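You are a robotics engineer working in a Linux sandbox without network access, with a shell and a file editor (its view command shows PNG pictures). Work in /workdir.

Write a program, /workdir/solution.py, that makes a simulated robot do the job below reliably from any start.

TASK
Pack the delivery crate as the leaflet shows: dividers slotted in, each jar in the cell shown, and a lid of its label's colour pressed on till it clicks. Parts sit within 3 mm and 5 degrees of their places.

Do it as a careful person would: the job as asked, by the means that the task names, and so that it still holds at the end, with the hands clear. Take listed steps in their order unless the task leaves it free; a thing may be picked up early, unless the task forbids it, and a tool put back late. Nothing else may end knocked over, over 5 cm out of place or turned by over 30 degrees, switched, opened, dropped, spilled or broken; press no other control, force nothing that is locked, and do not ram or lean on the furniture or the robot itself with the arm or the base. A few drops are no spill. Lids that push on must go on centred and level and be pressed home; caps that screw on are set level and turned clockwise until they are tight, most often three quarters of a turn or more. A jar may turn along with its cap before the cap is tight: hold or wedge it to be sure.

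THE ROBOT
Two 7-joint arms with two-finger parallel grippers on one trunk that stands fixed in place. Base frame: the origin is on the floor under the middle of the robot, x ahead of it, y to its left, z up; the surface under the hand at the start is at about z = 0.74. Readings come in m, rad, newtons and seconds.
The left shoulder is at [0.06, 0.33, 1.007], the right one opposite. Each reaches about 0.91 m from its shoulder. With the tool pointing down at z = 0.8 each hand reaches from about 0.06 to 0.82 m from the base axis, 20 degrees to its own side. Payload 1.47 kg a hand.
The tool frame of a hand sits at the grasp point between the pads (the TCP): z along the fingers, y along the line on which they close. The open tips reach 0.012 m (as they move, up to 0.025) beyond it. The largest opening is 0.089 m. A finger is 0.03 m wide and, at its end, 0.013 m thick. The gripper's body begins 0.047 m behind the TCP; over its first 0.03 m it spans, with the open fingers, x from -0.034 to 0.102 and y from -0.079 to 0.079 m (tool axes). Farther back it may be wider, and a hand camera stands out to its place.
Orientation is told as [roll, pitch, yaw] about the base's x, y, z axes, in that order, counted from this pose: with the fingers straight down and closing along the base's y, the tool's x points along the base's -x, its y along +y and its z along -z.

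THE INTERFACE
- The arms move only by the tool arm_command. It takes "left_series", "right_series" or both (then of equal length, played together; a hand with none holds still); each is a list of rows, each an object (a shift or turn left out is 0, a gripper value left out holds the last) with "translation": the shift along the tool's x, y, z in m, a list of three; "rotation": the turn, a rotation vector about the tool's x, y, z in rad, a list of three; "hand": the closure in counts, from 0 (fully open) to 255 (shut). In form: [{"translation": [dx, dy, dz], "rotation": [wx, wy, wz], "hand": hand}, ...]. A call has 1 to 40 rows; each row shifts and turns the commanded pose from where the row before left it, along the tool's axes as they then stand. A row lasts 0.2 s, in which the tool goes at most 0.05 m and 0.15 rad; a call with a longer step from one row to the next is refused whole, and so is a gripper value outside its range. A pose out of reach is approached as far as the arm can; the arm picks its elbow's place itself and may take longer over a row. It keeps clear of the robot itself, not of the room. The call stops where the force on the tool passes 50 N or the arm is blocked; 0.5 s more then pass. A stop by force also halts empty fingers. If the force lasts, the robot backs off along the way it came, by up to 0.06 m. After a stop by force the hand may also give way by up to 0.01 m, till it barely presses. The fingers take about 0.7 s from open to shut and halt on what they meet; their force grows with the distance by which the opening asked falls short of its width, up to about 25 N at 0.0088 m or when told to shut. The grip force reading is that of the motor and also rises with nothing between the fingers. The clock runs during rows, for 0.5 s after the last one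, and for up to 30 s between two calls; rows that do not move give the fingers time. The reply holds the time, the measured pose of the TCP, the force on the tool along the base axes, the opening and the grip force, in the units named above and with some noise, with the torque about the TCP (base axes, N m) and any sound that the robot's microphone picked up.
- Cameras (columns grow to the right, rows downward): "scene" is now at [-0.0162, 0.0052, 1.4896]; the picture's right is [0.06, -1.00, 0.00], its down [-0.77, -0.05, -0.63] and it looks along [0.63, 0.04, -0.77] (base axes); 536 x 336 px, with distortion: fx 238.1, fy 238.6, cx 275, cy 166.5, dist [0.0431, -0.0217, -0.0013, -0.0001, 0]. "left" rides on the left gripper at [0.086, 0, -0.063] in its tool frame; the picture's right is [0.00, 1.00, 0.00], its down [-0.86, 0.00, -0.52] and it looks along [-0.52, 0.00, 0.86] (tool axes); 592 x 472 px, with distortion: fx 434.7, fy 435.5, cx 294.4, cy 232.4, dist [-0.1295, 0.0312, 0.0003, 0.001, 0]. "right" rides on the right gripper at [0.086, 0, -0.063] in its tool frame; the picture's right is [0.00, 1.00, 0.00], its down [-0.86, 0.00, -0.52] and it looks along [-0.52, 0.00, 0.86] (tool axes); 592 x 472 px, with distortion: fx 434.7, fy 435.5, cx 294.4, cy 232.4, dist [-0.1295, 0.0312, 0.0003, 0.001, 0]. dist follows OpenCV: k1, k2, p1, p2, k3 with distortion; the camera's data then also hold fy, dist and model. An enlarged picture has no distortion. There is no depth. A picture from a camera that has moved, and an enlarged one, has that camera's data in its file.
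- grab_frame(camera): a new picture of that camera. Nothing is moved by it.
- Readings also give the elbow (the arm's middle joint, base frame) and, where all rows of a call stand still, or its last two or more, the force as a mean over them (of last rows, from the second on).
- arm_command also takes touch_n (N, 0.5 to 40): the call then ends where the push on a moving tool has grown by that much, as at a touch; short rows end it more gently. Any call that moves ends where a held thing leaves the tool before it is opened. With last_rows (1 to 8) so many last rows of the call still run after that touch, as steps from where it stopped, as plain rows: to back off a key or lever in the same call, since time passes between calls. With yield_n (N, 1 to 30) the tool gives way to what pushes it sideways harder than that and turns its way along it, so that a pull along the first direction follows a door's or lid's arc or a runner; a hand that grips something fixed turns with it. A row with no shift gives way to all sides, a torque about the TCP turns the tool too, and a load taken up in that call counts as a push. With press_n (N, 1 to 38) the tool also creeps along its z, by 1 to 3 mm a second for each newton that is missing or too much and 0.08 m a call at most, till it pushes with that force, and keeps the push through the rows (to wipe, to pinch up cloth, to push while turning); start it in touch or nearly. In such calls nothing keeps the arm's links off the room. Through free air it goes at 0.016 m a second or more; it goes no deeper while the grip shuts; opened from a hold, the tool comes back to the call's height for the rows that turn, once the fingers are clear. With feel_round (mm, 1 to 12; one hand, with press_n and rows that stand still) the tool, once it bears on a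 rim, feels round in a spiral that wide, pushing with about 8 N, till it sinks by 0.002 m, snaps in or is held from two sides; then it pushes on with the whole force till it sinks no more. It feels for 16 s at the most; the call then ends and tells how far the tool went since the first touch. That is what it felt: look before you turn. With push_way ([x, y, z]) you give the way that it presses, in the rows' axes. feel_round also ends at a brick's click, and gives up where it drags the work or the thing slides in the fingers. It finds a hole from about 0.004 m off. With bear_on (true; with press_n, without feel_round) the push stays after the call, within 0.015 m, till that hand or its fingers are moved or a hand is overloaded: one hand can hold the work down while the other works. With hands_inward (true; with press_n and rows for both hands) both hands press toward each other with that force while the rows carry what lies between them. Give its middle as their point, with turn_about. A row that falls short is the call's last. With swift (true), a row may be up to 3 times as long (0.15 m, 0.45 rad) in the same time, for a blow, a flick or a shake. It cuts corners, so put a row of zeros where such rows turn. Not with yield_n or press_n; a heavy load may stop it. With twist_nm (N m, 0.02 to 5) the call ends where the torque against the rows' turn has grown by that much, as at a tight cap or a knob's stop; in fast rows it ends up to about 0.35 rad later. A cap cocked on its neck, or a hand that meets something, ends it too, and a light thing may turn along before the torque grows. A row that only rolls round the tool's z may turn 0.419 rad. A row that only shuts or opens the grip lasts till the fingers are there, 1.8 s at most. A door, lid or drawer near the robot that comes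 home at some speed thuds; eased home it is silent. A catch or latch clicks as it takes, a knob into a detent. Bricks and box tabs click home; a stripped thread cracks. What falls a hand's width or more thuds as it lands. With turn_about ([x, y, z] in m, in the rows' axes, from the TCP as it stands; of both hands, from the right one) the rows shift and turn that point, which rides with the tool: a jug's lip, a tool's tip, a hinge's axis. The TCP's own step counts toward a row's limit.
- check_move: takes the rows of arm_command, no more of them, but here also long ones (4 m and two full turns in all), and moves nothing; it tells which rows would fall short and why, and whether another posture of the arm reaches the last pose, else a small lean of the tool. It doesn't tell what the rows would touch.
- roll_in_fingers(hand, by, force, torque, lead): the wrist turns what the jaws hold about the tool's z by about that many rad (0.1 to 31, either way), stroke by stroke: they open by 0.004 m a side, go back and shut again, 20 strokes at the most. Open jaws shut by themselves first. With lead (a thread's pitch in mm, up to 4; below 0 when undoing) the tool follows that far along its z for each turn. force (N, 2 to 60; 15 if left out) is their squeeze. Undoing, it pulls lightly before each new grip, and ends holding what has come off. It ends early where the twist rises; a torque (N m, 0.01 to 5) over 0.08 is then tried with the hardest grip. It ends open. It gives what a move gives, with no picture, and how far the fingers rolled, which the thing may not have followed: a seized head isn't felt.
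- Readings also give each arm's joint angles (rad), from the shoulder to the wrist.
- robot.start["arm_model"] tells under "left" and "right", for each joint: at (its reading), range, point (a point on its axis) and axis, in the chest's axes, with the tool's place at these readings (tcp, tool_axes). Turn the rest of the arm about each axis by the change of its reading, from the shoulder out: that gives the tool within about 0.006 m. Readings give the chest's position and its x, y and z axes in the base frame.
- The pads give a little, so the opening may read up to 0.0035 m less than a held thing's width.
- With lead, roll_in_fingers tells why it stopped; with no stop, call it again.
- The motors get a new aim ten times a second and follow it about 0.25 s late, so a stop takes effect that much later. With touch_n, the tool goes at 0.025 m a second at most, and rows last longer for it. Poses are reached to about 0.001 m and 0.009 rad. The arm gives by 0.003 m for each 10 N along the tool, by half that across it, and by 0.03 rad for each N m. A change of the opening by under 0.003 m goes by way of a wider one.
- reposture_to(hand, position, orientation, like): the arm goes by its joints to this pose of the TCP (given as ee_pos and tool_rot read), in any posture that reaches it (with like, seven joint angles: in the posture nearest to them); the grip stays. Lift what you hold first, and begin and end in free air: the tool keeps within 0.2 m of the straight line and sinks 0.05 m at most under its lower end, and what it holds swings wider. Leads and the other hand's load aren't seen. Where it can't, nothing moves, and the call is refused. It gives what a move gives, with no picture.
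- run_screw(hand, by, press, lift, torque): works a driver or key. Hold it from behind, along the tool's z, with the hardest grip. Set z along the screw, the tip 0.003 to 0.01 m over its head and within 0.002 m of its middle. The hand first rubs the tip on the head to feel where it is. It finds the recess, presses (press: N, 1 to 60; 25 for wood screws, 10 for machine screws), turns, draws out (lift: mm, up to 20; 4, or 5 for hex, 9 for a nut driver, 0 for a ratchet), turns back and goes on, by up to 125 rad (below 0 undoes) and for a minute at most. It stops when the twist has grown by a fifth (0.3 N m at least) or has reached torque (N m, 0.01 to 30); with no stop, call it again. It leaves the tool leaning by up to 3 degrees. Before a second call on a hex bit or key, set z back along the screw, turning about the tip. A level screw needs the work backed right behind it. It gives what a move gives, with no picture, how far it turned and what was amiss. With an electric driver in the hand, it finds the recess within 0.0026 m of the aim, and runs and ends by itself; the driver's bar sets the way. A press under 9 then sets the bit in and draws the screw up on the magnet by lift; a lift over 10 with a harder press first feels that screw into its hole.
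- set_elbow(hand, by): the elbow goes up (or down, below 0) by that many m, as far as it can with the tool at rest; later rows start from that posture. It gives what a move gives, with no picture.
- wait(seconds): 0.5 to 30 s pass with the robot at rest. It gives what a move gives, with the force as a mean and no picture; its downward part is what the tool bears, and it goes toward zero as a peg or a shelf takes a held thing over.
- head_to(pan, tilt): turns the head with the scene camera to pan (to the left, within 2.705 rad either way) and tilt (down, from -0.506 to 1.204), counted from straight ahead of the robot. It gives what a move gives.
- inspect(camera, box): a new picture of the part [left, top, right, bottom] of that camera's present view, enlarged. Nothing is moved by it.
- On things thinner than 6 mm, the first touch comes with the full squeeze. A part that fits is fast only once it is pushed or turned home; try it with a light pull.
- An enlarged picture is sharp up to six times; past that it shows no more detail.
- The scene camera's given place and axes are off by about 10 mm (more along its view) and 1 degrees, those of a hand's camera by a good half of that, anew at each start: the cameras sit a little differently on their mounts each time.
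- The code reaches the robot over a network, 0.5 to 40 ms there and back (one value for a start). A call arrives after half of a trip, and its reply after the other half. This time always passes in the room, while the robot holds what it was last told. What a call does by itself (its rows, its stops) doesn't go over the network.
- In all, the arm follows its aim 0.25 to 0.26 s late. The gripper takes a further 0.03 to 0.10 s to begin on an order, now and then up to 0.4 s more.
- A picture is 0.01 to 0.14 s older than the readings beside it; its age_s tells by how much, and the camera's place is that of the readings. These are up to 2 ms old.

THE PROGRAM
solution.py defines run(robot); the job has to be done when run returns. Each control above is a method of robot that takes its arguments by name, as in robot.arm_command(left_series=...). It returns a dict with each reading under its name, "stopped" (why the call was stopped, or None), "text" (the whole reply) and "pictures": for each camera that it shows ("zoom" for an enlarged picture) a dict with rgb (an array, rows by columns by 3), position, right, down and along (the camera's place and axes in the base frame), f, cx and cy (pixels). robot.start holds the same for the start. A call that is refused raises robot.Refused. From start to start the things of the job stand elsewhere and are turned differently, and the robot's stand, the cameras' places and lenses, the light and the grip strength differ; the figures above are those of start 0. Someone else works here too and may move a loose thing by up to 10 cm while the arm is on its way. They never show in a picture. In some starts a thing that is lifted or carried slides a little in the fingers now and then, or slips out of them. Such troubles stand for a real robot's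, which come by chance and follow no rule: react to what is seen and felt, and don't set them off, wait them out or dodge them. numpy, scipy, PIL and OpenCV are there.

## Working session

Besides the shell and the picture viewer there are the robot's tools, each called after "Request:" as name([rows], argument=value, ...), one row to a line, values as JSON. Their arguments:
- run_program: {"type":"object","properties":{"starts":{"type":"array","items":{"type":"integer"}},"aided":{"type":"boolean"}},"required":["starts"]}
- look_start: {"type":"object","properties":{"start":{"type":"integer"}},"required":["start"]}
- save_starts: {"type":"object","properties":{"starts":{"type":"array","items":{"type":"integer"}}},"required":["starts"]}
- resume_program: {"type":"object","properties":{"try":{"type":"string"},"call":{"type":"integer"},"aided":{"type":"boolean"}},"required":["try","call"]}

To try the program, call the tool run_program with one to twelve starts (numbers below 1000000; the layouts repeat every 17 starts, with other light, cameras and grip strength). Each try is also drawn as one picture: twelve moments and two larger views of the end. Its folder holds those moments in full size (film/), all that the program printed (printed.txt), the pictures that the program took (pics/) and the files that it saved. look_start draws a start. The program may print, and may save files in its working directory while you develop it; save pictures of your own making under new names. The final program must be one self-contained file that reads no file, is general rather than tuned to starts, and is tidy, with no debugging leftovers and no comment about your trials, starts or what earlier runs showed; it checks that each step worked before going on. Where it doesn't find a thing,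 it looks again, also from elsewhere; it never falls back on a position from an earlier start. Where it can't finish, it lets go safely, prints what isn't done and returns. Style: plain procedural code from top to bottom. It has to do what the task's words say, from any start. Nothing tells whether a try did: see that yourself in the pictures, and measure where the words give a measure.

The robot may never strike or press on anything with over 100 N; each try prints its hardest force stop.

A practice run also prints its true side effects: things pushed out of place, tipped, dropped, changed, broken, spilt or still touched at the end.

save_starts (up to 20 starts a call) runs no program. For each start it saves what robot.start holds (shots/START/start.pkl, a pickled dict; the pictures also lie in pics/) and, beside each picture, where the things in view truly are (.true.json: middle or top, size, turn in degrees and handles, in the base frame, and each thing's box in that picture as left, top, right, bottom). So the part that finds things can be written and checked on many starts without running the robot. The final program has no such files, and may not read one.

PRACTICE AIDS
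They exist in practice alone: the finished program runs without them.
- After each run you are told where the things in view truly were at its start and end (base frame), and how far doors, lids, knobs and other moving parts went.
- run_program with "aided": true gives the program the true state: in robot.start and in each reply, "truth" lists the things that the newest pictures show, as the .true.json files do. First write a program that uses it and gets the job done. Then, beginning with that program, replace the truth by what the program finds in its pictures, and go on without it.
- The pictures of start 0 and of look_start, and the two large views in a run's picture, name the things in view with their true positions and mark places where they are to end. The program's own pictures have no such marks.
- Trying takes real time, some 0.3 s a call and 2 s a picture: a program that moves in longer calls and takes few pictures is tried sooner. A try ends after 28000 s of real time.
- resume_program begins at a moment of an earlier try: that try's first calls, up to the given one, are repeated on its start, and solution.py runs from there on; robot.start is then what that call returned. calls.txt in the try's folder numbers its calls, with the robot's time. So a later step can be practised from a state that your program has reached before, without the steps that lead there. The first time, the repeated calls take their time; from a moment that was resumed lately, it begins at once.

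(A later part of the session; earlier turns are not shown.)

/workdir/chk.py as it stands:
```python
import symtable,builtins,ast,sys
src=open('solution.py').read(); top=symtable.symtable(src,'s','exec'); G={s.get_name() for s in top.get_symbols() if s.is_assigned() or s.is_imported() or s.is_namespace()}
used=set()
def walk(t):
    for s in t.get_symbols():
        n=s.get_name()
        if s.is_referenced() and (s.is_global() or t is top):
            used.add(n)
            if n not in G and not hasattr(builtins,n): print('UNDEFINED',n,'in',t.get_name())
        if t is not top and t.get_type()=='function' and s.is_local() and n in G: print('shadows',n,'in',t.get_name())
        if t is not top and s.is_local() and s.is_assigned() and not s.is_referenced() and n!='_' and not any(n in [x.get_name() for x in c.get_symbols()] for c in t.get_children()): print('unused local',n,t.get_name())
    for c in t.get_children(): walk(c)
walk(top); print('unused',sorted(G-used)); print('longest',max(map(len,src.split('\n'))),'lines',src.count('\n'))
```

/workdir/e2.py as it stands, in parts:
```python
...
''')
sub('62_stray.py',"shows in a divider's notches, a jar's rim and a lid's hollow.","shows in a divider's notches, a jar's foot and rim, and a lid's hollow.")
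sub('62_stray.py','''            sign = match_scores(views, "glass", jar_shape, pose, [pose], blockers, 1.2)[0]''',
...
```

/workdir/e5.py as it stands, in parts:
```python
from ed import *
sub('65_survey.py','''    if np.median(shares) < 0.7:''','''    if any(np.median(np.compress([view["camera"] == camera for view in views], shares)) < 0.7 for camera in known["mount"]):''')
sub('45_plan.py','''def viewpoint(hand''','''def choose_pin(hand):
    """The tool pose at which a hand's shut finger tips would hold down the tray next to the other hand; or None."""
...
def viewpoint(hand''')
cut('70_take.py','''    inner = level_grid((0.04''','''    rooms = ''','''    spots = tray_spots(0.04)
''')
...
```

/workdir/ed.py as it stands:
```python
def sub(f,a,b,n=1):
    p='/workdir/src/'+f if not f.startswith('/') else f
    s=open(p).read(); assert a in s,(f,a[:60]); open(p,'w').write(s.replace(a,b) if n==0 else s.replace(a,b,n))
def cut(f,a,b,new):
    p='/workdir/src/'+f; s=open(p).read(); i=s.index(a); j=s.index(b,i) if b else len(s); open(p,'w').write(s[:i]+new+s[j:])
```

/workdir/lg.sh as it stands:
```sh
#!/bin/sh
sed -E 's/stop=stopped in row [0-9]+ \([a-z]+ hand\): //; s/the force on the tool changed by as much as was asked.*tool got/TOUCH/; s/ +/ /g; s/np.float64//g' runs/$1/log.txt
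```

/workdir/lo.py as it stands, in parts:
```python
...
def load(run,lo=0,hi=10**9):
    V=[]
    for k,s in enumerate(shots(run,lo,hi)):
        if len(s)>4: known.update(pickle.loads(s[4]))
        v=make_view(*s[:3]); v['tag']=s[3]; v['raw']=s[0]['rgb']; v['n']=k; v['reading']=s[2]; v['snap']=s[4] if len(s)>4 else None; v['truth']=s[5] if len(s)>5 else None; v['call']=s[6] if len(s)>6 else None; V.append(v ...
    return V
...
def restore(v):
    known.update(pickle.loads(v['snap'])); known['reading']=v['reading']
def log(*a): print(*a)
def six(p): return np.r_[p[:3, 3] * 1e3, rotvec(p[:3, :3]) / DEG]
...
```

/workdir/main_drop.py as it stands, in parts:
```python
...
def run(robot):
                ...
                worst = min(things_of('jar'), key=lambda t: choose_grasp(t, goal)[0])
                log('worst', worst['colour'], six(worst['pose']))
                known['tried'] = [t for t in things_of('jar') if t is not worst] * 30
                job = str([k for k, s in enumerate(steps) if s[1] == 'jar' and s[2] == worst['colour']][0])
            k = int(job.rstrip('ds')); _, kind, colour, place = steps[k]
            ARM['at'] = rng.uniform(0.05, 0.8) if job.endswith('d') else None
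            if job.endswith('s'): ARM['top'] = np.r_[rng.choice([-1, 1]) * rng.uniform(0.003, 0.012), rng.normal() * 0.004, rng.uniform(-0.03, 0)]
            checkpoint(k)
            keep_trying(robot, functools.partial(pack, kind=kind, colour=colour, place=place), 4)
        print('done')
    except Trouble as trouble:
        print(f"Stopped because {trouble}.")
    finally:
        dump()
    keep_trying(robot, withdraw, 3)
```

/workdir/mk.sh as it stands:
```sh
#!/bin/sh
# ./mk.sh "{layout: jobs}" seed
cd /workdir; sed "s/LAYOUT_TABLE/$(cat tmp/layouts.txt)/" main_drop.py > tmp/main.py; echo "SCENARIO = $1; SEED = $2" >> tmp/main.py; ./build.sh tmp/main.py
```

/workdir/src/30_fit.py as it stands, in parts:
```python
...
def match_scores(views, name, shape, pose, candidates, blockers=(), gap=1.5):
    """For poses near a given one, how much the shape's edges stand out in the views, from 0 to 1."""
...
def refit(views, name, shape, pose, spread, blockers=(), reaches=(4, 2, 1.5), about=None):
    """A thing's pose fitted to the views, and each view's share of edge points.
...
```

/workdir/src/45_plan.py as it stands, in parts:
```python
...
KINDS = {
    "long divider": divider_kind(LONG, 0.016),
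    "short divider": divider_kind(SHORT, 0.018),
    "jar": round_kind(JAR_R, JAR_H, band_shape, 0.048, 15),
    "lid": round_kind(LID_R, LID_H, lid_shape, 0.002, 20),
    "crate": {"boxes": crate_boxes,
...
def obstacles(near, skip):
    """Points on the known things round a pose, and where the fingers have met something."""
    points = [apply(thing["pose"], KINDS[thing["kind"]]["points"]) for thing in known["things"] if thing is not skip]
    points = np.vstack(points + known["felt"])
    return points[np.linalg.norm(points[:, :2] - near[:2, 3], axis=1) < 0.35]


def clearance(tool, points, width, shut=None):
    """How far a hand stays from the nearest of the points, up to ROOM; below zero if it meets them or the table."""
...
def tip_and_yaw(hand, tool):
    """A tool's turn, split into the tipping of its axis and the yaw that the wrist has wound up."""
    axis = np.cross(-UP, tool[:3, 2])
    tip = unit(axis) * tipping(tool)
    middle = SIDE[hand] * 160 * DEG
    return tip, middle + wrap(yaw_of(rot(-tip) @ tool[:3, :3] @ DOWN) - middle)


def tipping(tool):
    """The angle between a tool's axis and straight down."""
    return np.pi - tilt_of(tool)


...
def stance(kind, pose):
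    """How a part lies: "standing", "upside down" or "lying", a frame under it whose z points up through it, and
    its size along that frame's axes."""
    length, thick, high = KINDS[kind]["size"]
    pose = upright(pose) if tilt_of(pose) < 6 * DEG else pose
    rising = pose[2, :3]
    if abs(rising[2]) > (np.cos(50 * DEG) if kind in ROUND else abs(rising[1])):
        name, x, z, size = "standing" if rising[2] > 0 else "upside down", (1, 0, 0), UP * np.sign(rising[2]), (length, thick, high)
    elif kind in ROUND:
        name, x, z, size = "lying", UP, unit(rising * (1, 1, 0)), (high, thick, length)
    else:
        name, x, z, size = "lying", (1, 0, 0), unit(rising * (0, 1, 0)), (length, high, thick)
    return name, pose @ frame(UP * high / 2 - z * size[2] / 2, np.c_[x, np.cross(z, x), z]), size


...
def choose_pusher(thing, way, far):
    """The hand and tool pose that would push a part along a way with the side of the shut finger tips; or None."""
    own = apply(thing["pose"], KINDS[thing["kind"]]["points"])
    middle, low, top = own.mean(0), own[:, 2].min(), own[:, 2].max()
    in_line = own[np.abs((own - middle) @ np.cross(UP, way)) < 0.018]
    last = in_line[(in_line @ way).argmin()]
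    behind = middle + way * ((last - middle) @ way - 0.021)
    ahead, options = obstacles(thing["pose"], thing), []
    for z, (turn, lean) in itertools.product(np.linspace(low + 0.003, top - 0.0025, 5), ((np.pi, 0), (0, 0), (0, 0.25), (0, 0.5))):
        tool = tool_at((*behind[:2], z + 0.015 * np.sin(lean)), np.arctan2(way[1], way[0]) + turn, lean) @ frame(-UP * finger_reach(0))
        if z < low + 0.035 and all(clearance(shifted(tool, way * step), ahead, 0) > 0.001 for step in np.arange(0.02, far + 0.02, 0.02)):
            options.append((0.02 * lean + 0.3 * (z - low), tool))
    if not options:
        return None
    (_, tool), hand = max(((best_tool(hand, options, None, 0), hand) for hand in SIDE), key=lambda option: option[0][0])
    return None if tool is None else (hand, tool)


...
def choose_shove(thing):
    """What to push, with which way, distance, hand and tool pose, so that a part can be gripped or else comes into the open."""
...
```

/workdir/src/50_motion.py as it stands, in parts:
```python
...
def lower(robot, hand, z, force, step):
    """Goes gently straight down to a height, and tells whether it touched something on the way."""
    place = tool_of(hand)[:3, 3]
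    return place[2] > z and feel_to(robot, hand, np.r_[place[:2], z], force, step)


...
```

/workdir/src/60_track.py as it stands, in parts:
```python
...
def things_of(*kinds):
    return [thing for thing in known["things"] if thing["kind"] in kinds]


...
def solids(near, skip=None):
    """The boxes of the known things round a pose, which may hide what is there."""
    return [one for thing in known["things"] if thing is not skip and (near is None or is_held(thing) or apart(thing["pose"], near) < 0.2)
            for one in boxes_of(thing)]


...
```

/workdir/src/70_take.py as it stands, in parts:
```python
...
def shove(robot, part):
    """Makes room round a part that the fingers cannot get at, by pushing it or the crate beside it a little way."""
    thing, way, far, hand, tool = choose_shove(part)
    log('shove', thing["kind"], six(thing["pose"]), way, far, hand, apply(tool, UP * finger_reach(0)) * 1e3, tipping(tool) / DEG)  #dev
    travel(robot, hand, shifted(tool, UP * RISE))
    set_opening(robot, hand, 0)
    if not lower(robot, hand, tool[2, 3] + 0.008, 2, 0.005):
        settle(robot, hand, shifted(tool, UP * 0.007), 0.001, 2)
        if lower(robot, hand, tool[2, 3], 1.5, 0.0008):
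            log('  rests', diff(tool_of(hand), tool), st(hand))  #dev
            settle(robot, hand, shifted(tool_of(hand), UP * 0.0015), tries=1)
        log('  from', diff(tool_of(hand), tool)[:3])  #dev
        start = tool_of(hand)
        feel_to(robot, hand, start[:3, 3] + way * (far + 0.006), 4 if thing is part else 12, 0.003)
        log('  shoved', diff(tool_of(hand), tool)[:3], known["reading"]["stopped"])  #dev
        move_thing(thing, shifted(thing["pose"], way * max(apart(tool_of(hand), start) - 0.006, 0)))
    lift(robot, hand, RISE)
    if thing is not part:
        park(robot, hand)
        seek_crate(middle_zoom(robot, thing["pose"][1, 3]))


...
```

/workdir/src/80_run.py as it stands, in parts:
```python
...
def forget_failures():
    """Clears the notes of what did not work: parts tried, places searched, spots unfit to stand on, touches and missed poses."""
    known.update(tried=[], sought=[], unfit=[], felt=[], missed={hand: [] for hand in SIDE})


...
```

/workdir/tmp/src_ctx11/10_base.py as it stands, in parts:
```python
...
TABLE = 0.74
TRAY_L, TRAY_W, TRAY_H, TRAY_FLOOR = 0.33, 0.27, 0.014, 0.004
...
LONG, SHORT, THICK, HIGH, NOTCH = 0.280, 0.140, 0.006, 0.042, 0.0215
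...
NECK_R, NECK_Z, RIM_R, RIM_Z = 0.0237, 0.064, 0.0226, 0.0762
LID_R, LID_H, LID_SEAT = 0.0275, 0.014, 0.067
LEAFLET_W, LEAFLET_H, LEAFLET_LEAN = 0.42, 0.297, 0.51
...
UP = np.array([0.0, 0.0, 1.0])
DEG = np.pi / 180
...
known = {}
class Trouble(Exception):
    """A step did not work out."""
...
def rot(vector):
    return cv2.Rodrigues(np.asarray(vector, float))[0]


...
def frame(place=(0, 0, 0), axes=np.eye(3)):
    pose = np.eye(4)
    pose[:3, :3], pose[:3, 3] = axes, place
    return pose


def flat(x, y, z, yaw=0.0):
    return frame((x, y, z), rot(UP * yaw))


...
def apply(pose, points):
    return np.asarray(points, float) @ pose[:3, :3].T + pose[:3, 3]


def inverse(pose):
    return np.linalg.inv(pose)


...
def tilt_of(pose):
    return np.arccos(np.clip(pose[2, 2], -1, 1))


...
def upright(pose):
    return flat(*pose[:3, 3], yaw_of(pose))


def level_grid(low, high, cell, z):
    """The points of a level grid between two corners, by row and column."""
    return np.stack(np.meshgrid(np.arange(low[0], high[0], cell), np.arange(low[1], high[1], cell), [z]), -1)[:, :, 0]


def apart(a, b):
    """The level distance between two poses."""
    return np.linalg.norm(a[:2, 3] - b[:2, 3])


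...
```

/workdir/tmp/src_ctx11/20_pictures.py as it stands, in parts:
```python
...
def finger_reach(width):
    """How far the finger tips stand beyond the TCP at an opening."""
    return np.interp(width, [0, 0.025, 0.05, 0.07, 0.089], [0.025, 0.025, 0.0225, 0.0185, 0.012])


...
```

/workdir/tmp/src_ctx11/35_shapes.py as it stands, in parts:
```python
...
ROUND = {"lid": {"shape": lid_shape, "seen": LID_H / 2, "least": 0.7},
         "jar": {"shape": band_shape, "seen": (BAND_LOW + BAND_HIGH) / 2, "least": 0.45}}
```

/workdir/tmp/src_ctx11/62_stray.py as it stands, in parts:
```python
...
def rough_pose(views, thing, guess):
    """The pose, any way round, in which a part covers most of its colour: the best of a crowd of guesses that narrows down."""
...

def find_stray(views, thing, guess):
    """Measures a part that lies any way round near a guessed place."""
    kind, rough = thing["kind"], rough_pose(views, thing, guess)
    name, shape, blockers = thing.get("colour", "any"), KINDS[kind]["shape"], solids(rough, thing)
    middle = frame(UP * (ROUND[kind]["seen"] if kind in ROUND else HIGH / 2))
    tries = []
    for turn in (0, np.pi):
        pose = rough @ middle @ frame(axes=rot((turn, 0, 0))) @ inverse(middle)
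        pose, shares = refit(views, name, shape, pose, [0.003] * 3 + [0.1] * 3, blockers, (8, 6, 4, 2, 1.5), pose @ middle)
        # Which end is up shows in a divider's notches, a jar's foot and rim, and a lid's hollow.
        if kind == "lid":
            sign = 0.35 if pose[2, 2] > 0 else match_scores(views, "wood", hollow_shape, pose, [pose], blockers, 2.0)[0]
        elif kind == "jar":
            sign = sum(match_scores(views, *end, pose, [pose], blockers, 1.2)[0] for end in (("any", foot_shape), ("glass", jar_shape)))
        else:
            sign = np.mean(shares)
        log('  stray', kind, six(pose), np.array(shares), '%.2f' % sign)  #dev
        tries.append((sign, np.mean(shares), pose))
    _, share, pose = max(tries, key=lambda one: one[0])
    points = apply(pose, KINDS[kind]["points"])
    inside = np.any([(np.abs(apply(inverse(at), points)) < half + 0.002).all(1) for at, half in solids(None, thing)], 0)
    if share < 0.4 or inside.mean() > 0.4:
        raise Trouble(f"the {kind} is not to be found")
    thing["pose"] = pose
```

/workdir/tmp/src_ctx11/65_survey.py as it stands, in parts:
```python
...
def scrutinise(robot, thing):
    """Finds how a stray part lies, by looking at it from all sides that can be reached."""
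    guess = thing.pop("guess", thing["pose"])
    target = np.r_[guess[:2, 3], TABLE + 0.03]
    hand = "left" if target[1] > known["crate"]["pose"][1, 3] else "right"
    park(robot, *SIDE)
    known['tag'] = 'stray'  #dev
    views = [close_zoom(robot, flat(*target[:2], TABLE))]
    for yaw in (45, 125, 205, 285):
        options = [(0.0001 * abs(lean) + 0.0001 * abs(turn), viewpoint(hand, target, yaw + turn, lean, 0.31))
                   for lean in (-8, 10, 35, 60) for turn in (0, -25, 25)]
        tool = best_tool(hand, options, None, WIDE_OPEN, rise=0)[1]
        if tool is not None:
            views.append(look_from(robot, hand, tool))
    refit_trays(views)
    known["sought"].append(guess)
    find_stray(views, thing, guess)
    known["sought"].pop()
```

```bash
cd /workdir && sed -i 's/LID_R, LID_H, LID_SEAT = 0.0275, 0.014, 0.067/LID_R, LID_H, LID_SEAT = 0.0275, 0.014, 0.068/' src/10_base.py; for r in 510 511 514 524 526; do echo == $r; ./lg.sh 023_start$r | grep -vE "found (lid|jar)|tray |  crate|short \[" | grep -B3 -A9 -E "not where|not to be|did not come" | cut -c1-170; done
```

```text
== 510
 351.3 #175 thing jar [ 3.32 -1.03 0.32 -0. -0. 0. ] [0.9] z 742.3
 351.3 #175 grasp jar blue left [675.32 468.97 812.42] lean 0 yaw 135 room 8.0
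 358.4 #179 thing jar [-1.05 0.84 0.15 -0. -0. -0. ] [0.09] z 742.5
 358.4 #179 TROUBLE the jar is not where it was None 
 363.5 #182 crate [ 0.11 0.06 -0.01] [0.94]
 422.8 #204 grasp jar blue left [601.57 467.53 809.89] lean 0 yaw 136 room 8.0
 444.6 #211 shut [0.16 0.26 0.63] stop=None F=[-0.35, -0.07, -0.11] T=[-0.02, 0.01, 0.03] w=51.9 g=28 
 451.7 #215 held [ 0.41 -0.66 0.76 -0.33 -0.26 0. ] [0.92 0.95]
 451.7 #215 crate [-0.16 0.03 0. ] [0.96 0.97]
 465.2 #222 down [ 0.49 -0.44 1.04 0.06 0.22 -0.11] False True l got F=[-0.2, -0.1, -0.1] T=[0.01, -0.04, 0.0] w=51.9 g=28 
 474.9 #228 crate [ 0.03 -0.17 -0.04] [0.98 0.94]
 474.9 #228 thing jar [-0.11 0.27 0.03 -0. -0. 0. ] [0.65 0.79] z 748.0
 474.9 #228 PLACED jar blue [ 0.1 0.12 0.12 -0. -0. ] 0.2 0.0
== 511
1003.6 #524 thing jar [ 1.67 -0.25 0.23 -0. -0. 0. ] [0.93] z 742.2
1003.6 #524 grasp jar blue left [511.67 478.75 812.33] lean 0 yaw 135 room 8.0
1011.3 #528 thing jar [ 0.31 0.78 0.13 -0. -0. 0. ] [0.12] z 742.4
1011.3 #528 TROUBLE the jar is not where it was None snap
1015.6 #531 crate [-0.23 0.09 -0.02] [0.86]
1093.0 #563 grasp jar blue left [547.86 442.94 810.08] lean 0 yaw 133 room 8.0
1114.6 #570 shut [-0.22 0.26 0.36] stop=None F=[0.02, 0.11, 0.08] T=[-0.02, 0.02, -0.01] w=51.4 g=28 
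1124.3 #576 held [-0.9 0.67 0.49 0.12 0.33 -0. ] [0.76 0.97]
1124.3 #576 crate [ 0.01 -0.09 -0.01] [0.86 0.72]
1137.1 #582 down [ 0.3 0.03 0.46 0.13 -0.04 0.02] False True l got F=[0.2, -0.1, -0.3] T=[0.01, -0.03, 0.01] w=51.4 g=28 
1146.2 #588 crate [-0.46 -0.33 -0.07] [0.74 0.91]
1146.2 #588 thing jar [0.26 0.94 0.01 0. 0. 0. ] [0.61 0.7 ] z 748.0
1146.2 #588 PLACED jar blue [-1.13 0.61 0.12 -0. -0. ] 1.3 0.0
== 514
 698.7 #347 grasp lid red right [ 532.99 -552.24 763.5 ] lean 0 yaw -135 room 8.0
 706.3 #351 moved [ 3.97 -2.46 0.13 -0.07 0.14 0. ] [0.15] [0.07] 0.00
 706.3 #351 thing lid [ 3.2 -2.9 0.17 -0.07 0.1 0. ] [0.15] z 740.2
 706.3 #351 TROUBLE the lid is not where it was None snap
 714.5 #356 crate [0.04 0.19 0.04] [0.89]
 794.6 #390 grasp lid red right [ 547.25 -626.61 765.11] lean 0 yaw -132 room 8.0
 818.6 #397 shut [ 1.69 -1.94 -1. ] stop=None F=[-0.1, 0.07, 0.3] T=[0.01, 0.02, -0.01] w=54.8 g=28 
 834.8 #406 crate [-0.25 -0.23 0.02] [0.86 0.9 ]
 834.8 #406 thing jar [-0.05 -0.1 0.04 -0. -0. 0. ] [0.74 0.75] z 748.1
 849.5 #414 held [ 0.05 0.03 -1.04 -0.01 -0.02 0. ] [0.85]
 849.5 #414 crate [ 0.22 -0.01 -0.11] [0.61 0.89]
 859.9 #421 press [0. 0.] [-0. -0.21 1.78 -0.2 0.16 0.3 ] 01, -0.01, -0.02] w=54.8 g=29 
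 862.2 #422 press 12 [0.6 0.09 0.48] w=54.8 g=28 {'heard': 'snap'}
== 524
 380.6 #186 thing jar [-1.03 -0.25 1.63 -0. -0. 0. ] [1.] z 743.6
 380.6 #186 grasp jar yellow left [592.97 346.75 813.73] lean 0 yaw 135 room 8.0
 387.6 #190 thing jar [-0.5 0.17 0.03 0. -0. -0. ] [0.03] z 743.7
 387.6 #190 TROUBLE the jar is not where it was None 
 392.6 #193 crate [-0.13 0.11 0.02] [0.93]
 464.0 #221 TROUBLE the jar is not to be found None 
 475.4 #223 crate [0.01 0.02 0. ] [0.91]
 537.4 #243 thing jar [ 0.57 0.6 -0.65 0. -0. -0. ] [1.] z 741.4
 537.4 #243 grasp jar yellow left [759.92 137.24 813.72] lean 10 yaw 135 room 8.0
 550.3 #249 thing jar [ 1.01 0.16 0.26 -0. 0. 0. ] [0.99] z 741.6
 557.5 #253 shut [ 1.43 -0.68 -0.15] stop=None F=[-0.09, -0.02, 0.01] T=[-0.01, -0.01, -0.02] w=51.1 g=29 
 566.6 #259 held [ 0.27 -0.59 -0.69 -0.02 0.01 0.01] [0.89 0.93]
 566.6 #259 crate [-0.12 0.03 -0.06] [0.93 0.95]
 577.8 #263 down [ 0.5 -0.2 0.75 -0.06 -0.02 -0.11] False True ool got F=[0.6, -0.2, 0.9] T=[0.0, -0.06, 0.05] w=51.1 g=28 
 585.5 #269 crate [ 0.09 -0.2 0.06] [0.89 0.91]
--
1324.6 #592 crate [ 0.25 -0.09 0.06] [0.86 0.89]
1324.6 #592 thing jar [-0.29 0.43 0.07 -0. -0. 0. ] [0.73 0.82] z 748.1
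1324.6 #592 PLACED jar green [ 0.83 0.11 0.11 -0. 0. ] 0.8 0.0
1344.1 #602 TROUBLE the jar is not to be found None snap
1357.7 #605 crate [-0.3 0.17 -0.07] [0.86]
1421.5 #629 grasp jar yellow left [664.4 278.64 813.92] lean 0 yaw 139 room 8.0
1443.2 #636 shut [ 0.34 -0.27 0.94] stop=None F=[-0.19, 0.03, 0.99] T=[0.0, 0.04, 0.04] w=51.6 g=28 
1448.9 #640 held [-1.54 -0.34 0.66 -0.11 0.27 0. ] [1. 0.94]
1448.9 #640 crate [ 0.19 -0.3 0.01] [0.88 0.74]
1460.2 #644 down [-0.38 -0.41 0.46 -0.15 -0.11 0.17] False True l got F=[0.1, -0.7, 0.2] T=[-0.03, -0.03, 0.02] w=51.6 g=28 
1468.3 #650 crate [0.36 0.18 0.06] [0.8 0.85]
1468.3 #650 thing jar [-0.24 0.48 0.05 -0. -0. 0. ] [0.64 0.72] z 748.0
1468.3 #650 PLACED jar yellow [-0.13 0.48 0.09 0. 0. ] 0.5 0.0
== 526
 428.5 #217 held [-5.62 5.49 -9.21 -0.52 -0.51 0. ] [0.81 0.38]
 428.5 #217 crate [-0.27 -0.12 -0.04] [0.97 0.93]
 436.9 #219 down [-0.95 0.23 12.19 -0.1 -0.28 0.15] True False tool got F=[-0.3, -0.6, 0.3] T=[0.01, 0.0, 0.0] w=47.0 g=28 
 436.9 #219 TROUBLE it did not come to stand where it should stopped in row 21 (left hand): TOUCH 
 443.4 #222 crate [0.17 0.12 0.02] [0.97]
 450.6 #227 moved [ 7.08 -1.83 -10.83 0.27 1.27 -0.01] [0.9 0.66] [0.82 0.34] -0.00
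 450.6 #227 held [ 4.84 -5.18 -11.26 0.88 0.91 0. ] [0.9 0.66]
 450.6 #227 crate [-0.16 -0.17 -0.02] [0.98 0.95]
 464.6 #234 down [-0.25 -0.27 0.8 0.18 -0.05 -0.24] False True ol got F=[0.2, -0.2, 0.4] T=[0.04, 0.02, -0.01] w=47.0 g=28 
 472.4 #240 crate [0.19 0.19 0.04] [0.86 0.96]
 472.4 #240 thing jar [-0.39 -1.06 0.06 0. -0. 0. ] [0.76 0.86] z 748.1
 472.4 #240 PLACED jar blue [ 1.01 -0.62 0.13 0. -0. ] 1.2 0.0
 479.5 #242 thing jar [ 1.34 -0.51 0.97 -0. -0. 0. ] [1.] z 743.0
--
 956.7 #496 thing jar [ 3.55 -0.53 -0.78 0. -0. -0. ] [1.] z 741.2
 956.7 #496 grasp jar yellow left [672.55 148.47 811.32] lean 0 yaw 135 room 8.0
 965.2 #500 thing jar [-0.42 -0.31 0. 0. 0. -0. ] [0.1] z 741.2
 965.2 #500 TROUBLE the jar is not where it was None snap
 971.1 #503 crate [ 0.1 0.05 -0.05] [0.89]
1039.2 #527 grasp jar yellow left [757.82 119.69 813.01] lean 10 yaw 134 room 8.0
1061.7 #536 shut [-0.68 -0.31 0.64] stop=None F=[-0.03, 0.09, 0.19] T=[-0.02, 0.02, 0.04] w=51.6 g=27 
1070.8 #542 moved [ 1.9 -1.86 -2.04 -0.85 -0.96 -0. ] [0.97 0.91] [0.97 0.12] -0.00
1070.8 #542 held [ 1.8 -1.01 -0.6 -0.07 -0.18 0. ] [0.97 0.91]
1070.8 #542 crate [-0.19 -0.02 0.02] [0.93 0.72]
1084.6 #549 down [ 0.1 0.02 0.07 -0.16 -0.13 -0.19] False True ool got F=[-0.3, -0.5, 1.4] T=[-0.04, 0.0, 0.0] w=51.6 g=28 
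1092.4 #555 crate [ 0.28 0.05 -0.07] [0.87 0.89]
1092.4 #555 thing jar [-0.17 0.14 0.03 -0. -0. 0. ] [0.76 0.87] z 748.0
```

```bash
cd /workdir && ./lg.sh 023_start524 | awk '$2>="#190" && $1<540 && $1>386' | cut -c1-200; ./lg.sh 023_start524 | awk '$1>1320 && $1<1425' | cut -c1-200;  ./lg.sh 023_start525 | awk '$1>1060 && $1<1530' | grep -vE "found (lid|jar)|tray " | cut -c1-200
```

```text
 387.6 #190 thing jar [-0.5 0.17 0.03 0. -0. -0. ] [0.03] z 743.7
 387.6 #190 TROUBLE the jar is not where it was None 
 392.6 #193 crate [-0.13 0.11 0.02] [0.93]
 392.6 #194 tray left [606.86 315.75 740. -0. 0. 0. ] 0.89
 392.6 #195 tray right [ 607.05 -315.84 740. -0. -0. 0.04] 0.91
 400.4 #198 short [ 1.33 0.48 2.68 -0.13 -0.26 -0.06] [-0.504, -0.075, 0.548, 1.876, 0.042, 1.323, -1.541]
 412.0 #205 short [ 1.87 0.04 2.63 -0.04 0.01 0.04] [-0.49, -0.072, 0.536, 1.873, 0.037, 1.33, -1.534]
 420.9 #211 short [ 0.22 2.23 -2.2 -0.05 0.01 0.04] [-0.771, -0.602, 0.077, 2.344, 0.044, 1.398, -2.285]
 422.4 #212 found lid blue 0.91 [ 504. -232.]
 422.4 #212 found lid red 0.91 [ 699. -232.]
 422.4 #212 found lid yellow 0.89 [ 501. -316.]
 422.4 #212 found lid red 0.89 [ 795. -130.]
 422.4 #212 found lid blue 0.89 [ 606. -292.]
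 422.4 #212 found lid yellow 0.87 [ 660. -532.]
 422.4 #212 found lid green 0.86 [ 471. -400.]
 422.4 #212 found lid green 0.85 [ 648. -454.]
 422.4 #212 found jar blue 0.80 [741. 329.]
 422.4 #212 found jar blue 0.79 [594. 218.]
 422.4 #212 found jar green 0.72 [594. 482.]
 422.4 #212 found jar yellow 0.71 [759. 137.]
 422.4 #212 found jar red 0.67 [501. 401.]
 422.4 #212 found jar red 0.67 [480. 281.]
 422.4 #212 found jar green 0.67 [684. 209.]
 422.4 #212 found jar yellow 0.62 [666. 278.]
 422.4 #212 tray [-1.94 -0.56 0.27] [1. 0.99 0. 0.99 0.77 0. 0. ]
 422.4 #212 tray [-1.66 0.5 -0.06] [1. 0. 1. 0. 0. 1. 0.98]
 422.4 #212 stray places jar [669. 278.] [669. 277.] [593. 347.] [666. 278.]
 464.0 #221 tray [ 0.4 -0.31 -0.28] [0.99 0.72 0.98 0.91 0.99]
 464.0 #221 tray [ 0.91 -0. -0.07] [0. 0. 0. 0. 1.]
 464.0 #221 stray jar [ 685.05 257.61 813.11 35.27 -127.97 85.54] [0.37 0.31 0.16 0.19 0.42] 0.35
 464.0 #221 stray jar [ 678.53 173.01 780.23 -30.37 -84.28 -126.09] [0.37 0.31 0.16 0.19 0.42] 0.22
 464.0 #221 TROUBLE the jar is not to be found None 
 475.4 #223 crate [0.01 0.02 0. ] [0.91]
 475.4 #224 tray left [606.89 315.75 740. -0. 0. 0.01] 0.89
 475.4 #225 tray right [ 607.05 -315.83 740. -0. -0. 0.04] 0.91
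 482.6 #227 short [-0.4 -3.34 -0.68 0.26 -0.36 -0.26] [-0.14, 0.068, 0.216, 1.737, -0.021, 1.333, 0.077]
 495.7 #234 short [ 0.79 -3.37 0.72 -0.05 -0.1 -0.27] [-0.827, 0.115, 0.93, 1.724, -0.094, 1.347, 0.127]
 505.1 #240 short [ 2.5 -1.32 -1.86 -0.26 0.09 0.03] [-0.618, -0.59, -0.04, 2.339, -0.026, 1.393, -2.217]
 506.6 #241 found lid blue 0.91 [ 504. -232.]
 506.6 #241 found lid red 0.91 [ 702. -229.]
 506.6 #241 found lid red 0.89 [ 795. -130.]
 506.6 #241 found lid blue 0.89 [ 612. -292.]
 506.6 #241 found lid yellow 0.89 [ 498. -316.]
 506.6 #241 found lid green 0.86 [ 468. -397.]
 506.6 #241 found lid yellow 0.84 [ 660. -532.]
 506.6 #241 found lid green 0.81 [ 654. -454.]
 506.6 #241 found jar blue 0.79 [741. 329.]
 506.6 #241 found jar blue 0.79 [594. 218.]
 506.6 #241 found jar green 0.72 [594. 482.]
 506.6 #241 found jar yellow 0.70 [759. 137.]
 506.6 #241 found jar red 0.68 [480. 281.]
 506.6 #241 found jar red 0.68 [501. 401.]
 506.6 #241 found jar green 0.67 [684. 209.]
 506.6 #241 found jar yellow 0.62 [666. 281.]
 506.6 #241 tray [-2.19 -0.19 0.21] [1. 0.98 0. 0.97 0.47 0. 0. ]
 506.6 #241 tray [-2.08 0.64 0.07] [1. 0. 1. 0. 0. 0.99 1. ]
 506.6 #241 stray places jar [669. 278.] [669. 277.] [593. 347.] [666. 281.]
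 537.4 #243 thing jar [ 0.57 0.6 -0.65 0. -0. -0. ] [1.] z 741.4
 537.4 #243 grasp jar yellow left [759.92 137.24 813.72] lean 10 yaw 135 room 8.0
1324.6 #592 crate [ 0.25 -0.09 0.06] [0.86 0.89]
1324.6 #592 thing jar [-0.29 0.43 0.07 -0. -0. 0. ] [0.73 0.82] z 748.1
1324.6 #592 PLACED jar green [ 0.83 0.11 0.11 -0. 0. ] 0.8 0.0
1344.1 #602 tray [ 0.25 -0.79 -0.15] [1. 0.72 0.88 0.94 1. ]
1344.1 #602 tray [ 1.58 -0.04 -0.1 ] [0. 0. 0. 0. 1.]
1344.1 #602 stray jar [754.03 337.67 737.85 29.42 -29.31 -30.12] [0.12 0.25 0.08 0. 0.36] 0.35
1344.1 #602 stray jar [ 701.85 308.19 806.09 -140.73 39.7 -38.67] [0.1 0.25 0.08 0. 0.36] 0.12
1344.1 #602 TROUBLE the jar is not to be found None snap
1357.7 #605 crate [-0.3 0.17 -0.07] [0.86]
1357.7 #606 tray left [606.84 315.79 740. -0. 0. 0.02] 0.91
1357.7 #607 tray right [ 610.68 -323.01 740. -0. -0. -1.35] 1.00
1364.4 #609 short [ 0.75 -2.02 2.96 0. -0.16 -0.01] [-0.374, -0.072, 0.428, 1.876, 0.03, 1.326, -1.525]
1382.0 #620 found lid blue 0.90 [ 612. -298.]
1382.0 #620 found lid red 0.89 [ 795. -130.]
1382.0 #620 found lid yellow 0.87 [ 660. -532.]
1382.0 #620 found lid green 0.85 [ 471. -406.]
1382.0 #620 found jar blue 0.81 [741. 329.]
1382.0 #620 found jar red 0.67 [501. 401.]
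1382.0 #620 found jar yellow 0.61 [666. 278.]
1382.0 #620 tray [-1.94 -0.46 0.22] [1. 0.98 0. 1. 0.81 0. 0. ]
1382.0 #620 tray [-1.36 0.31 -0.07] [1. 0. 1. 0. 0. 1. 0.83]
1382.0 #620 stray places jar [665. 294.] [593. 347.] [666. 278.]
1421.5 #629 tray [ 0.11 -0.55 -0.24] [1. 1. 1. 1. 0.97]
1421.5 #629 stray jar [664.4 278.64 743.82 1.49 0.38 116.21] [1. 1. 0.42 1. 1. ] 0.77
1421.5 #629 stray jar [ 666.34 278.02 834.8 -94.44 -151.77 0.49] [1. 1. 0.42 1. 1. ] 0.28
1421.5 #629 grasp jar yellow left [664.4 278.64 813.92] lean 0 yaw 139 room 8.0
1063.1 #553 down [ 0.44 0.05 0.26 0.14 0.14 -0. ] False True ol got F=[-1.1, -0.1, 0.5] T=[0.01, 0.02, 0.01] w=54.7 g=28 
1073.1 #559 crate [-0.22 -0.08 0. ] [0.92 0.91]
1073.1 #559 thing lid [ 0.32 0.38 0.03 0. 0. -0. ] [0.88 0.79] z 815.0
1073.1 #559 PLACED lid yellow [-0.48 0.71 0.13 -0. 0. ] 0.9 0.0
1087.1 #561 thing lid [-1.43 -1.1 0.73 0.4 -0.33 -0. ] [0.85] z 742.7
1087.1 #561 shove lid [ 487.57 -257.1 742.73 0.4 -0.33 -0. ] [-0.5 -0.87 0. ] 0.038 right [ 512.41 -215.51 761.67] 28.64788975654116
1117.7 #568 thing lid [ 0.5 0.46 0.22 0.48 -0.06 0. ] [0.84] z 743.0
1117.7 #568 TROUBLE there is no way to grip the lid None snap
1133.0 #570 crate [0.05 0.22 0.04] [0.85]
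1154.9 #583 short [-0.06 -0.57 3.27 -0.05 0.23 0.18] [-0.208, -0.632, -0.337, 2.318, -0.201, 1.435, -2.028]
1199.5 #593 shove lid [ 487.72 -255.96 744.82 2.13 3.1 30.01] [ 0.71 -0.71 0. ] 0.023 right [ 454.16 -221.08 765.26] 28.64788975654116
1228.4 #598 from [ 0.45 -0.04 -0.66]
1231.2 #599 shoved [ 20.55 -20.94 0.24] None
1251.9 #611 TROUBLE there is no way to grip the lid None snap
1274.5 #613 crate [ 0.02 -0.04 -0.03] [0.88]
1340.6 #634 TROUBLE there is no way to grip the lid None snap
1365.9 #636 crate [-0. 0.05 0.01] [0.86]
1441.0 #657 grasp lid blue right [ 491.11 -262.26 772.45] lean 45 yaw -63 room 1.1
1467.8 #664 shut [-0.53 0.06 -0.77] stop=None F=[0.12, -0.12, -0.07] T=[-0.02, 0.01, -0.01] w=54.8 g=27 
1472.6 #666 aside [ 569.99 -363.73 744. 0. 0. 0. ]
1490.8 #673 down [-0.03 -0.18 0.14 0.03 -0.01 0. ] False True ol got F=[-1.0, 0.3, 0.4] T=[0.02, 0.04, -0.03] w=54.8 g=28 
1502.0 #678 thing lid [-0.3 -0.72 -0.71 1.25 -1.16 -0. ] [0.96] z 743.3
1502.0 #678 grasp lid blue right [ 569.67 -364.62 766.79] lean 0 yaw -135 room 8.0
1509.9 #682 thing lid [ 0.41 0.19 0.98 -0.18 0.35 0. ] [0.94] z 744.3
1517.0 #686 shut [ 0.23 0. -0.02] stop=None F=[-0.11, 0.15, 0.18] T=[-0.01, -0.01, 0.02] w=55.1 g=27 
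1529.0 #692 crate [-0.09 -0.25 -0.02] [0.88 0.91]
1529.0 #692 thing jar [ 0.08 -0.17 0.01 -0. 0. 0. ] [0.69 0.88] z 748.0
```

```bash
cd /workdir && cat tx.sh; ./tx.sh 023_start525 561 568 right 260; cat sh2.py; python3 sh2.py 023_start525 1 2 561d 568d
```

```text
#!/bin/sh
# ./tx.sh RUN from to hand
sed -n "/^#$2 /,/^#$3 /p" runs/$1/text.txt | grep -E "^#|^ ?stopped|$4_(ee_pos|contact_force|torque|width)|heard|^ ?[a-z]+ (hand|arm)" | tr '\n' ' ' | sed -E "s/#/\n#/g; s/$4_//g; s/contact_force/F/g" | cut -c1-${5:-260}; echo

#561 grab_frame {'camera': 'right'}  
#562 arm_command {'series': 9}  ee_pos: [0.5068, -0.2265, 0.8938] F: [0.1, 0.9, 0.1] torque: [0.02, 0.01, 0.0] width: 0.0888 
#563 arm_command {'series': 3}  ee_pos: [0.5066, -0.2264, 0.8936] F: [0.5, 0.9, -0.1] torque: [0.01, -0.01, 0.01] width: 0.0003 
#564 arm_command {'series': 22, 'touch_n': 2}  ee_pos: [0.5079, -0.2264, 0.7925] F: [0.3, -0.5, 0.0] torque: [0.02, 0.01, -0.02] width: 0.0003 stopped in row 22 (right hand): the force on the tool changed by as much as was asked; the commanded pose now lies on
#565 arm_command {'series': 11}  ee_pos: [0.5077, -0.2259, 0.9031] F: [0.1, 0.5, 0.3] torque: [-0.02, -0.02, 0.03] width: 0.0003 
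#566 arm_command {'series': 3}  ee_pos: [0.5077, -0.2257, 0.9029] F: [0.3, -0.6, -0.4] torque: [0.03, 0.01, 0.0] width: 0.089 
#567 arm_command {'series': 9}  ee_pos: [0.5234, -0.2228, 0.9088] F: [-0.5, 0.1, -0.6] torque: [-0.01, 0.02, 0.02] width: 0.089 
#568 grab_frame {'camera': 'right'}  

# python3 sh2.py RUN scale cols call call ...   shows views by call number with known things drawn
from lo import *
import re; N=[int(n) for c in sys.argv[4:] for n in re.findall(r'\d+',c)]; S=shots(sys.argv[1],min(N),max(N)); ims=[];labs=[]
calls=[c for c in sys.argv[4:]]
for s in S:
    if str(s[6]) in calls or str(s[6])+'d' in calls or any('-' in c and int(c.split('-')[0])<=s[6]<=int(c.split('-')[1]) for c in calls):
        known.update(pickle.loads(s[4])); known['reading']=s[2]; v=make_view(*s[:3]); im=s[0]['rgb'][...,::-1].copy()
        if str(s[6])+'d' in calls:
            for t in known['things']:
                if t['kind']=='leaflet': continue
                p=held_pose() if known['held'] and known['held']['thing'] is t else t['pose']
                try: draw(im,v,crate_shape if t['kind']=='crate' else KINDS[t['kind']]['shape'],p,bl=solids(p,t))
                except Exception as e: print(e)
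        ims.append(im); labs.append('%d %s'%(s[6],s[3]))
mont(ims,int(sys.argv[3]),'tmp/a.png',float(sys.argv[2]),labs)
'shape'
'shape'
'shape'
'shape'
'shape'
'shape'
```

View /workdir/tmp/a.png

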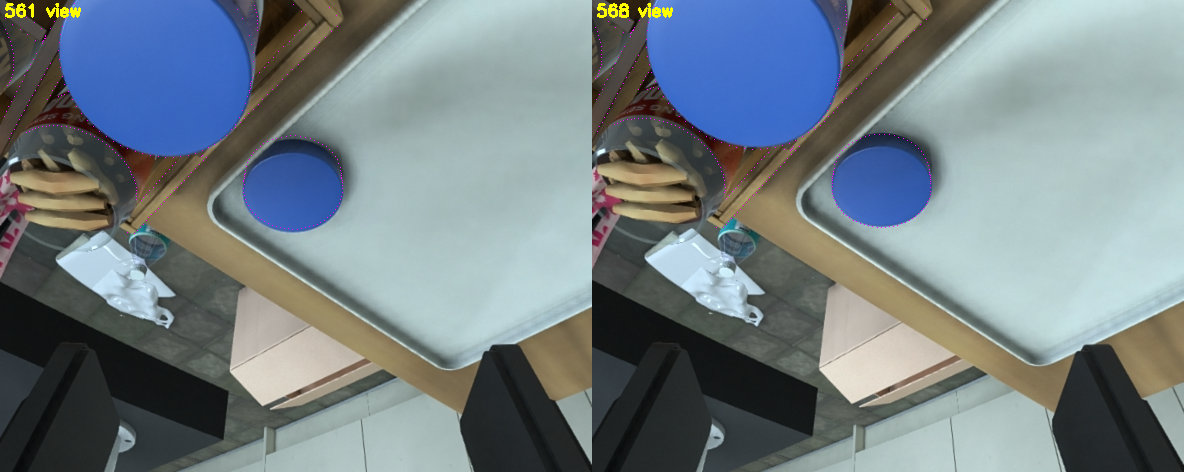

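```bash
cd /workdir && cat > e6.py <<'EOF'
from ed import *
sub('45_plan.py','''    own = apply(thing["pose"], KINDS[thing["kind"]]["points"])
    middle, low, top''','''    own = apply(levelled(thing["pose"]), KINDS[thing["kind"]]["points"])
    middle, low, top''')
sub('45_plan.py','''    for z, (turn, lean) in itertools.product(np.linspace(low + 0.003, top - 0.0025, 5), ((np.pi, 0), (0, 0), (0, 0.25), (0, 0.5))):
''','''    attitudes = [(np.pi, 0)] + list(itertools.product((0, np.pi / 2, -np.pi / 2), (0, 0.25, 0.5)))
    for z, (turn, lean) in itertools.product(np.linspace(low + 0.003, top - 0.0025, 5), attitudes):
''')
sub('45_plan.py','''options.append((0.02 * lean + 0.3 * (z - low), tool))''','''options.append((0.02 * lean + 0.3 * (z - low) + 0.002 * abs(np.sin(turn)), tool))''')
sub('45_plan.py','''    pose = upright(pose) if tilt_of(pose) < 6 * DEG else pose
''','''    pose = levelled(pose)
''')
sub('10_base.py','''def level_grid(''','''def levelled(pose):
    """A pose without its tilt, if that is as small as errors of measurement are."""
    return upright(pose) if tilt_of(pose) < 6 * DEG else pose


def level_grid(''')
sub('70_take.py','''    if not lower(robot, hand, tool[2, 3] + 0.008, 2, 0.005):
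        settle''','''    if all(lower(robot, hand, tool[2, 3] + 0.008, 2, step) for step in (0.005, 0.002)):
        known["missed"][hand].append(tool)
    else:
        settle''')
cut('62_stray.py','def find_stray(views, thing, guess):',None,'''def fine_pose(views, thing, rough):
    """The share of edges and the pose of a part that is fitted from a rough pose, with the right end up."""
    kind, name, blockers = thing["kind"], thing.get("colour", "any"), solids(rough, thing)
    middle = frame(UP * (ROUND[kind]["seen"] if kind in ROUND else HIGH / 2))
    tries = []
    for turn in (0, np.pi):
        pose = rough @ middle @ frame(axes=rot((turn, 0, 0))) @ inverse(middle)
        pose, shares = refit(views, name, KINDS[kind]["shape"], pose, [0.003] * 3 + [0.1] * 3, blockers, (8, 6, 4, 2, 1.5), pose @ middle)
        # Which end is up shows in a divider's notches, a jar's foot and rim, and a lid's hollow.
        if kind == "lid":
            sign = 0.35 if pose[2, 2] > 0 else match_scores(views, "wood", hollow_shape, pose, [pose], blockers, 2.0)[0]
        elif kind == "jar":
            sign = sum(match_scores(views, *end, pose, [pose], blockers, 1.2)[0] for end in (("any", foot_shape), ("glass", jar_shape)))
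        else:
            sign = np.mean(shares)
        log('  stray', kind, six(pose), np.array(shares), '%.2f' % sign)  #dev
        tries.append((sign, np.mean(shares), pose))
    return max(tries, key=lambda one: one[0])[1:]


def find_stray(views, thing, guess):
    """Measures a part that stands at a guessed place or lies any way round near it."""
    kind, roughs = thing["kind"], [rough_pose(views, thing, guess)]
    if kind in ROUND:
        roughs.append(flat(*guess[:2, 3], TABLE + TRAY_FLOOR / 2))
    share, pose = max((fine_pose(views, thing, rough) for rough in roughs), key=lambda one: one[0])
    points = apply(pose, KINDS[kind]["points"])
    inside = np.any([(np.abs(apply(inverse(at), points)) < half + 0.002).all(1) for at, half in solids(None, thing)], 0)
    if share < 0.4 or inside.mean() > 0.4:
        raise Trouble(f"the {kind} is not to be found")
    thing["pose"] = thing["guess"] = pose


''')
sub('65_survey.py','guess = thing.pop("guess", thing["pose"])','guess = thing.get("guess", thing["pose"])')
sub('62_stray.py','''    thing["pose"] = thing["guess"] = pose
''','''    thing["pose"] = pose
    thing.pop("guess", None)
''')
EOF
python3 e6.py; cat > t76.py <<'EOF'
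exec(open("lo.py").read())
V=load('023_start524',213,221); restore(V[-1]); forget_failures(); th=[t for t in things_of('jar') if t.get('astray')][0]
find_stray([v for v in V if v['tag']=='stray'],th,flat(.666,.278,TABLE)); print(six(th['pose']))
for c in (561,568,593):
    v=load('023_start525',c,c)[0]; restore(v); forget_failures()
    th=min(things_of('lid'),key=lambda t:apart(t['pose'],flat(.487,-.257,0)))
    for k in range(3):
        th['pose']=flat(*(np.array([.4876,-.2568,.743])+np.random.normal(size=3)*.0007))
        t0=time.time()
        try: _,way,far,hand,tool=choose_shove(th); print(c,way,far,hand,apply(tool,UP*finger_reach(0))*1e3,'%.0f %.0f'%(tipping(tool)/DEG,tip_and_yaw(hand,tool)[1]/DEG),'room %.1f'%(1e3*clearance(tool,obstacles(tool,None),0)),time.time()-t0)
        except Trouble as e: print(c,e)
EOF
python3 t76.py
```

```text
  stray jar [ 685.05  257.61  813.11   35.27 -127.97   85.54] [0.37 0.31 0.16 0.19 0.42] 0.35
  stray jar [ 678.53  173.01  780.23  -30.37  -84.28 -126.09] [0.37 0.31 0.16 0.19 0.42] 0.22
  stray jar [665.11 278.6  743.99   0.18   0.14   0.  ] [0.96 0.88 0.97 0.93 0.97] 0.82
  stray jar [ 665.33  278.32  834.99 -179.82    0.      0.22] [0.96 0.88 0.97 0.93 0.97] 0.23
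[665.11 278.6  743.99   0.18   0.14   0.  ]
561 [ 0.71 -0.71  0.  ] 0.023 right [ 453.76 -221.97  758.09] 14 -135 room 2.5 5.317264795303345
561 [ 0.71 -0.71  0.  ] 0.023 right [ 453.08 -221.82  758.59] 14 -135 room 2.5 5.308533191680908
561 [ 0.71 -0.71  0.  ] 0.023 right [ 453.56 -221.51  757.74] 14 -135 room 2.1 5.6804492473602295
568 [ 0.71 -0.71  0.  ] 0.023 right [ 453.55 -222.17  758.19] 14 -135 room 2.4 5.62137508392334
568 [ 0.71 -0.71  0.  ] 0.023 right [ 455.48 -221.46  757.01] 14 -135 room 1.3 6.018752098083496
568 [ 0.71 -0.71  0.  ] 0.023 right [ 454.99 -221.25  758.29] 14 -135 room 2.3 5.80586051940918
593 [ 0.71 -0.71  0.  ] 0.023 right [ 453.79 -221.55  759.07] 14 -135 room 2.3 5.721888780593872
593 [ 0.71 -0.71  0.  ] 0.023 right [ 454.27 -221.5   757.57] 14 -135 room 2.0 5.625271320343018
593 [1. 0. 0.] 0.07800000000000001 right [ 439.6  -257.05  756.32] 14 -90 room 1.1 13.661567211151123
```

```bash
cd /workdir && tail -1 runs/022_start0/solution.py; sed -i 's/place=place), 4)/place=place), 7)/' main_drop.py; S=$(tail -1 runs/022_start0/solution.py | sed 's/.*SEED = //'); ./mk.sh "{k:'0s 1s 2s 3s' for k in range(17)}" $S; python3 chk.py | grep -E "UNDEF|^unused \["; rm -rf runs/00* runs/01*/shots_*
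```

```text
SCENARIO = {k:'0s 1s 2s 3s' for k in range(17)}; SEED = 1
unused ['base64', 'rim_points', 'run', 'time']
```

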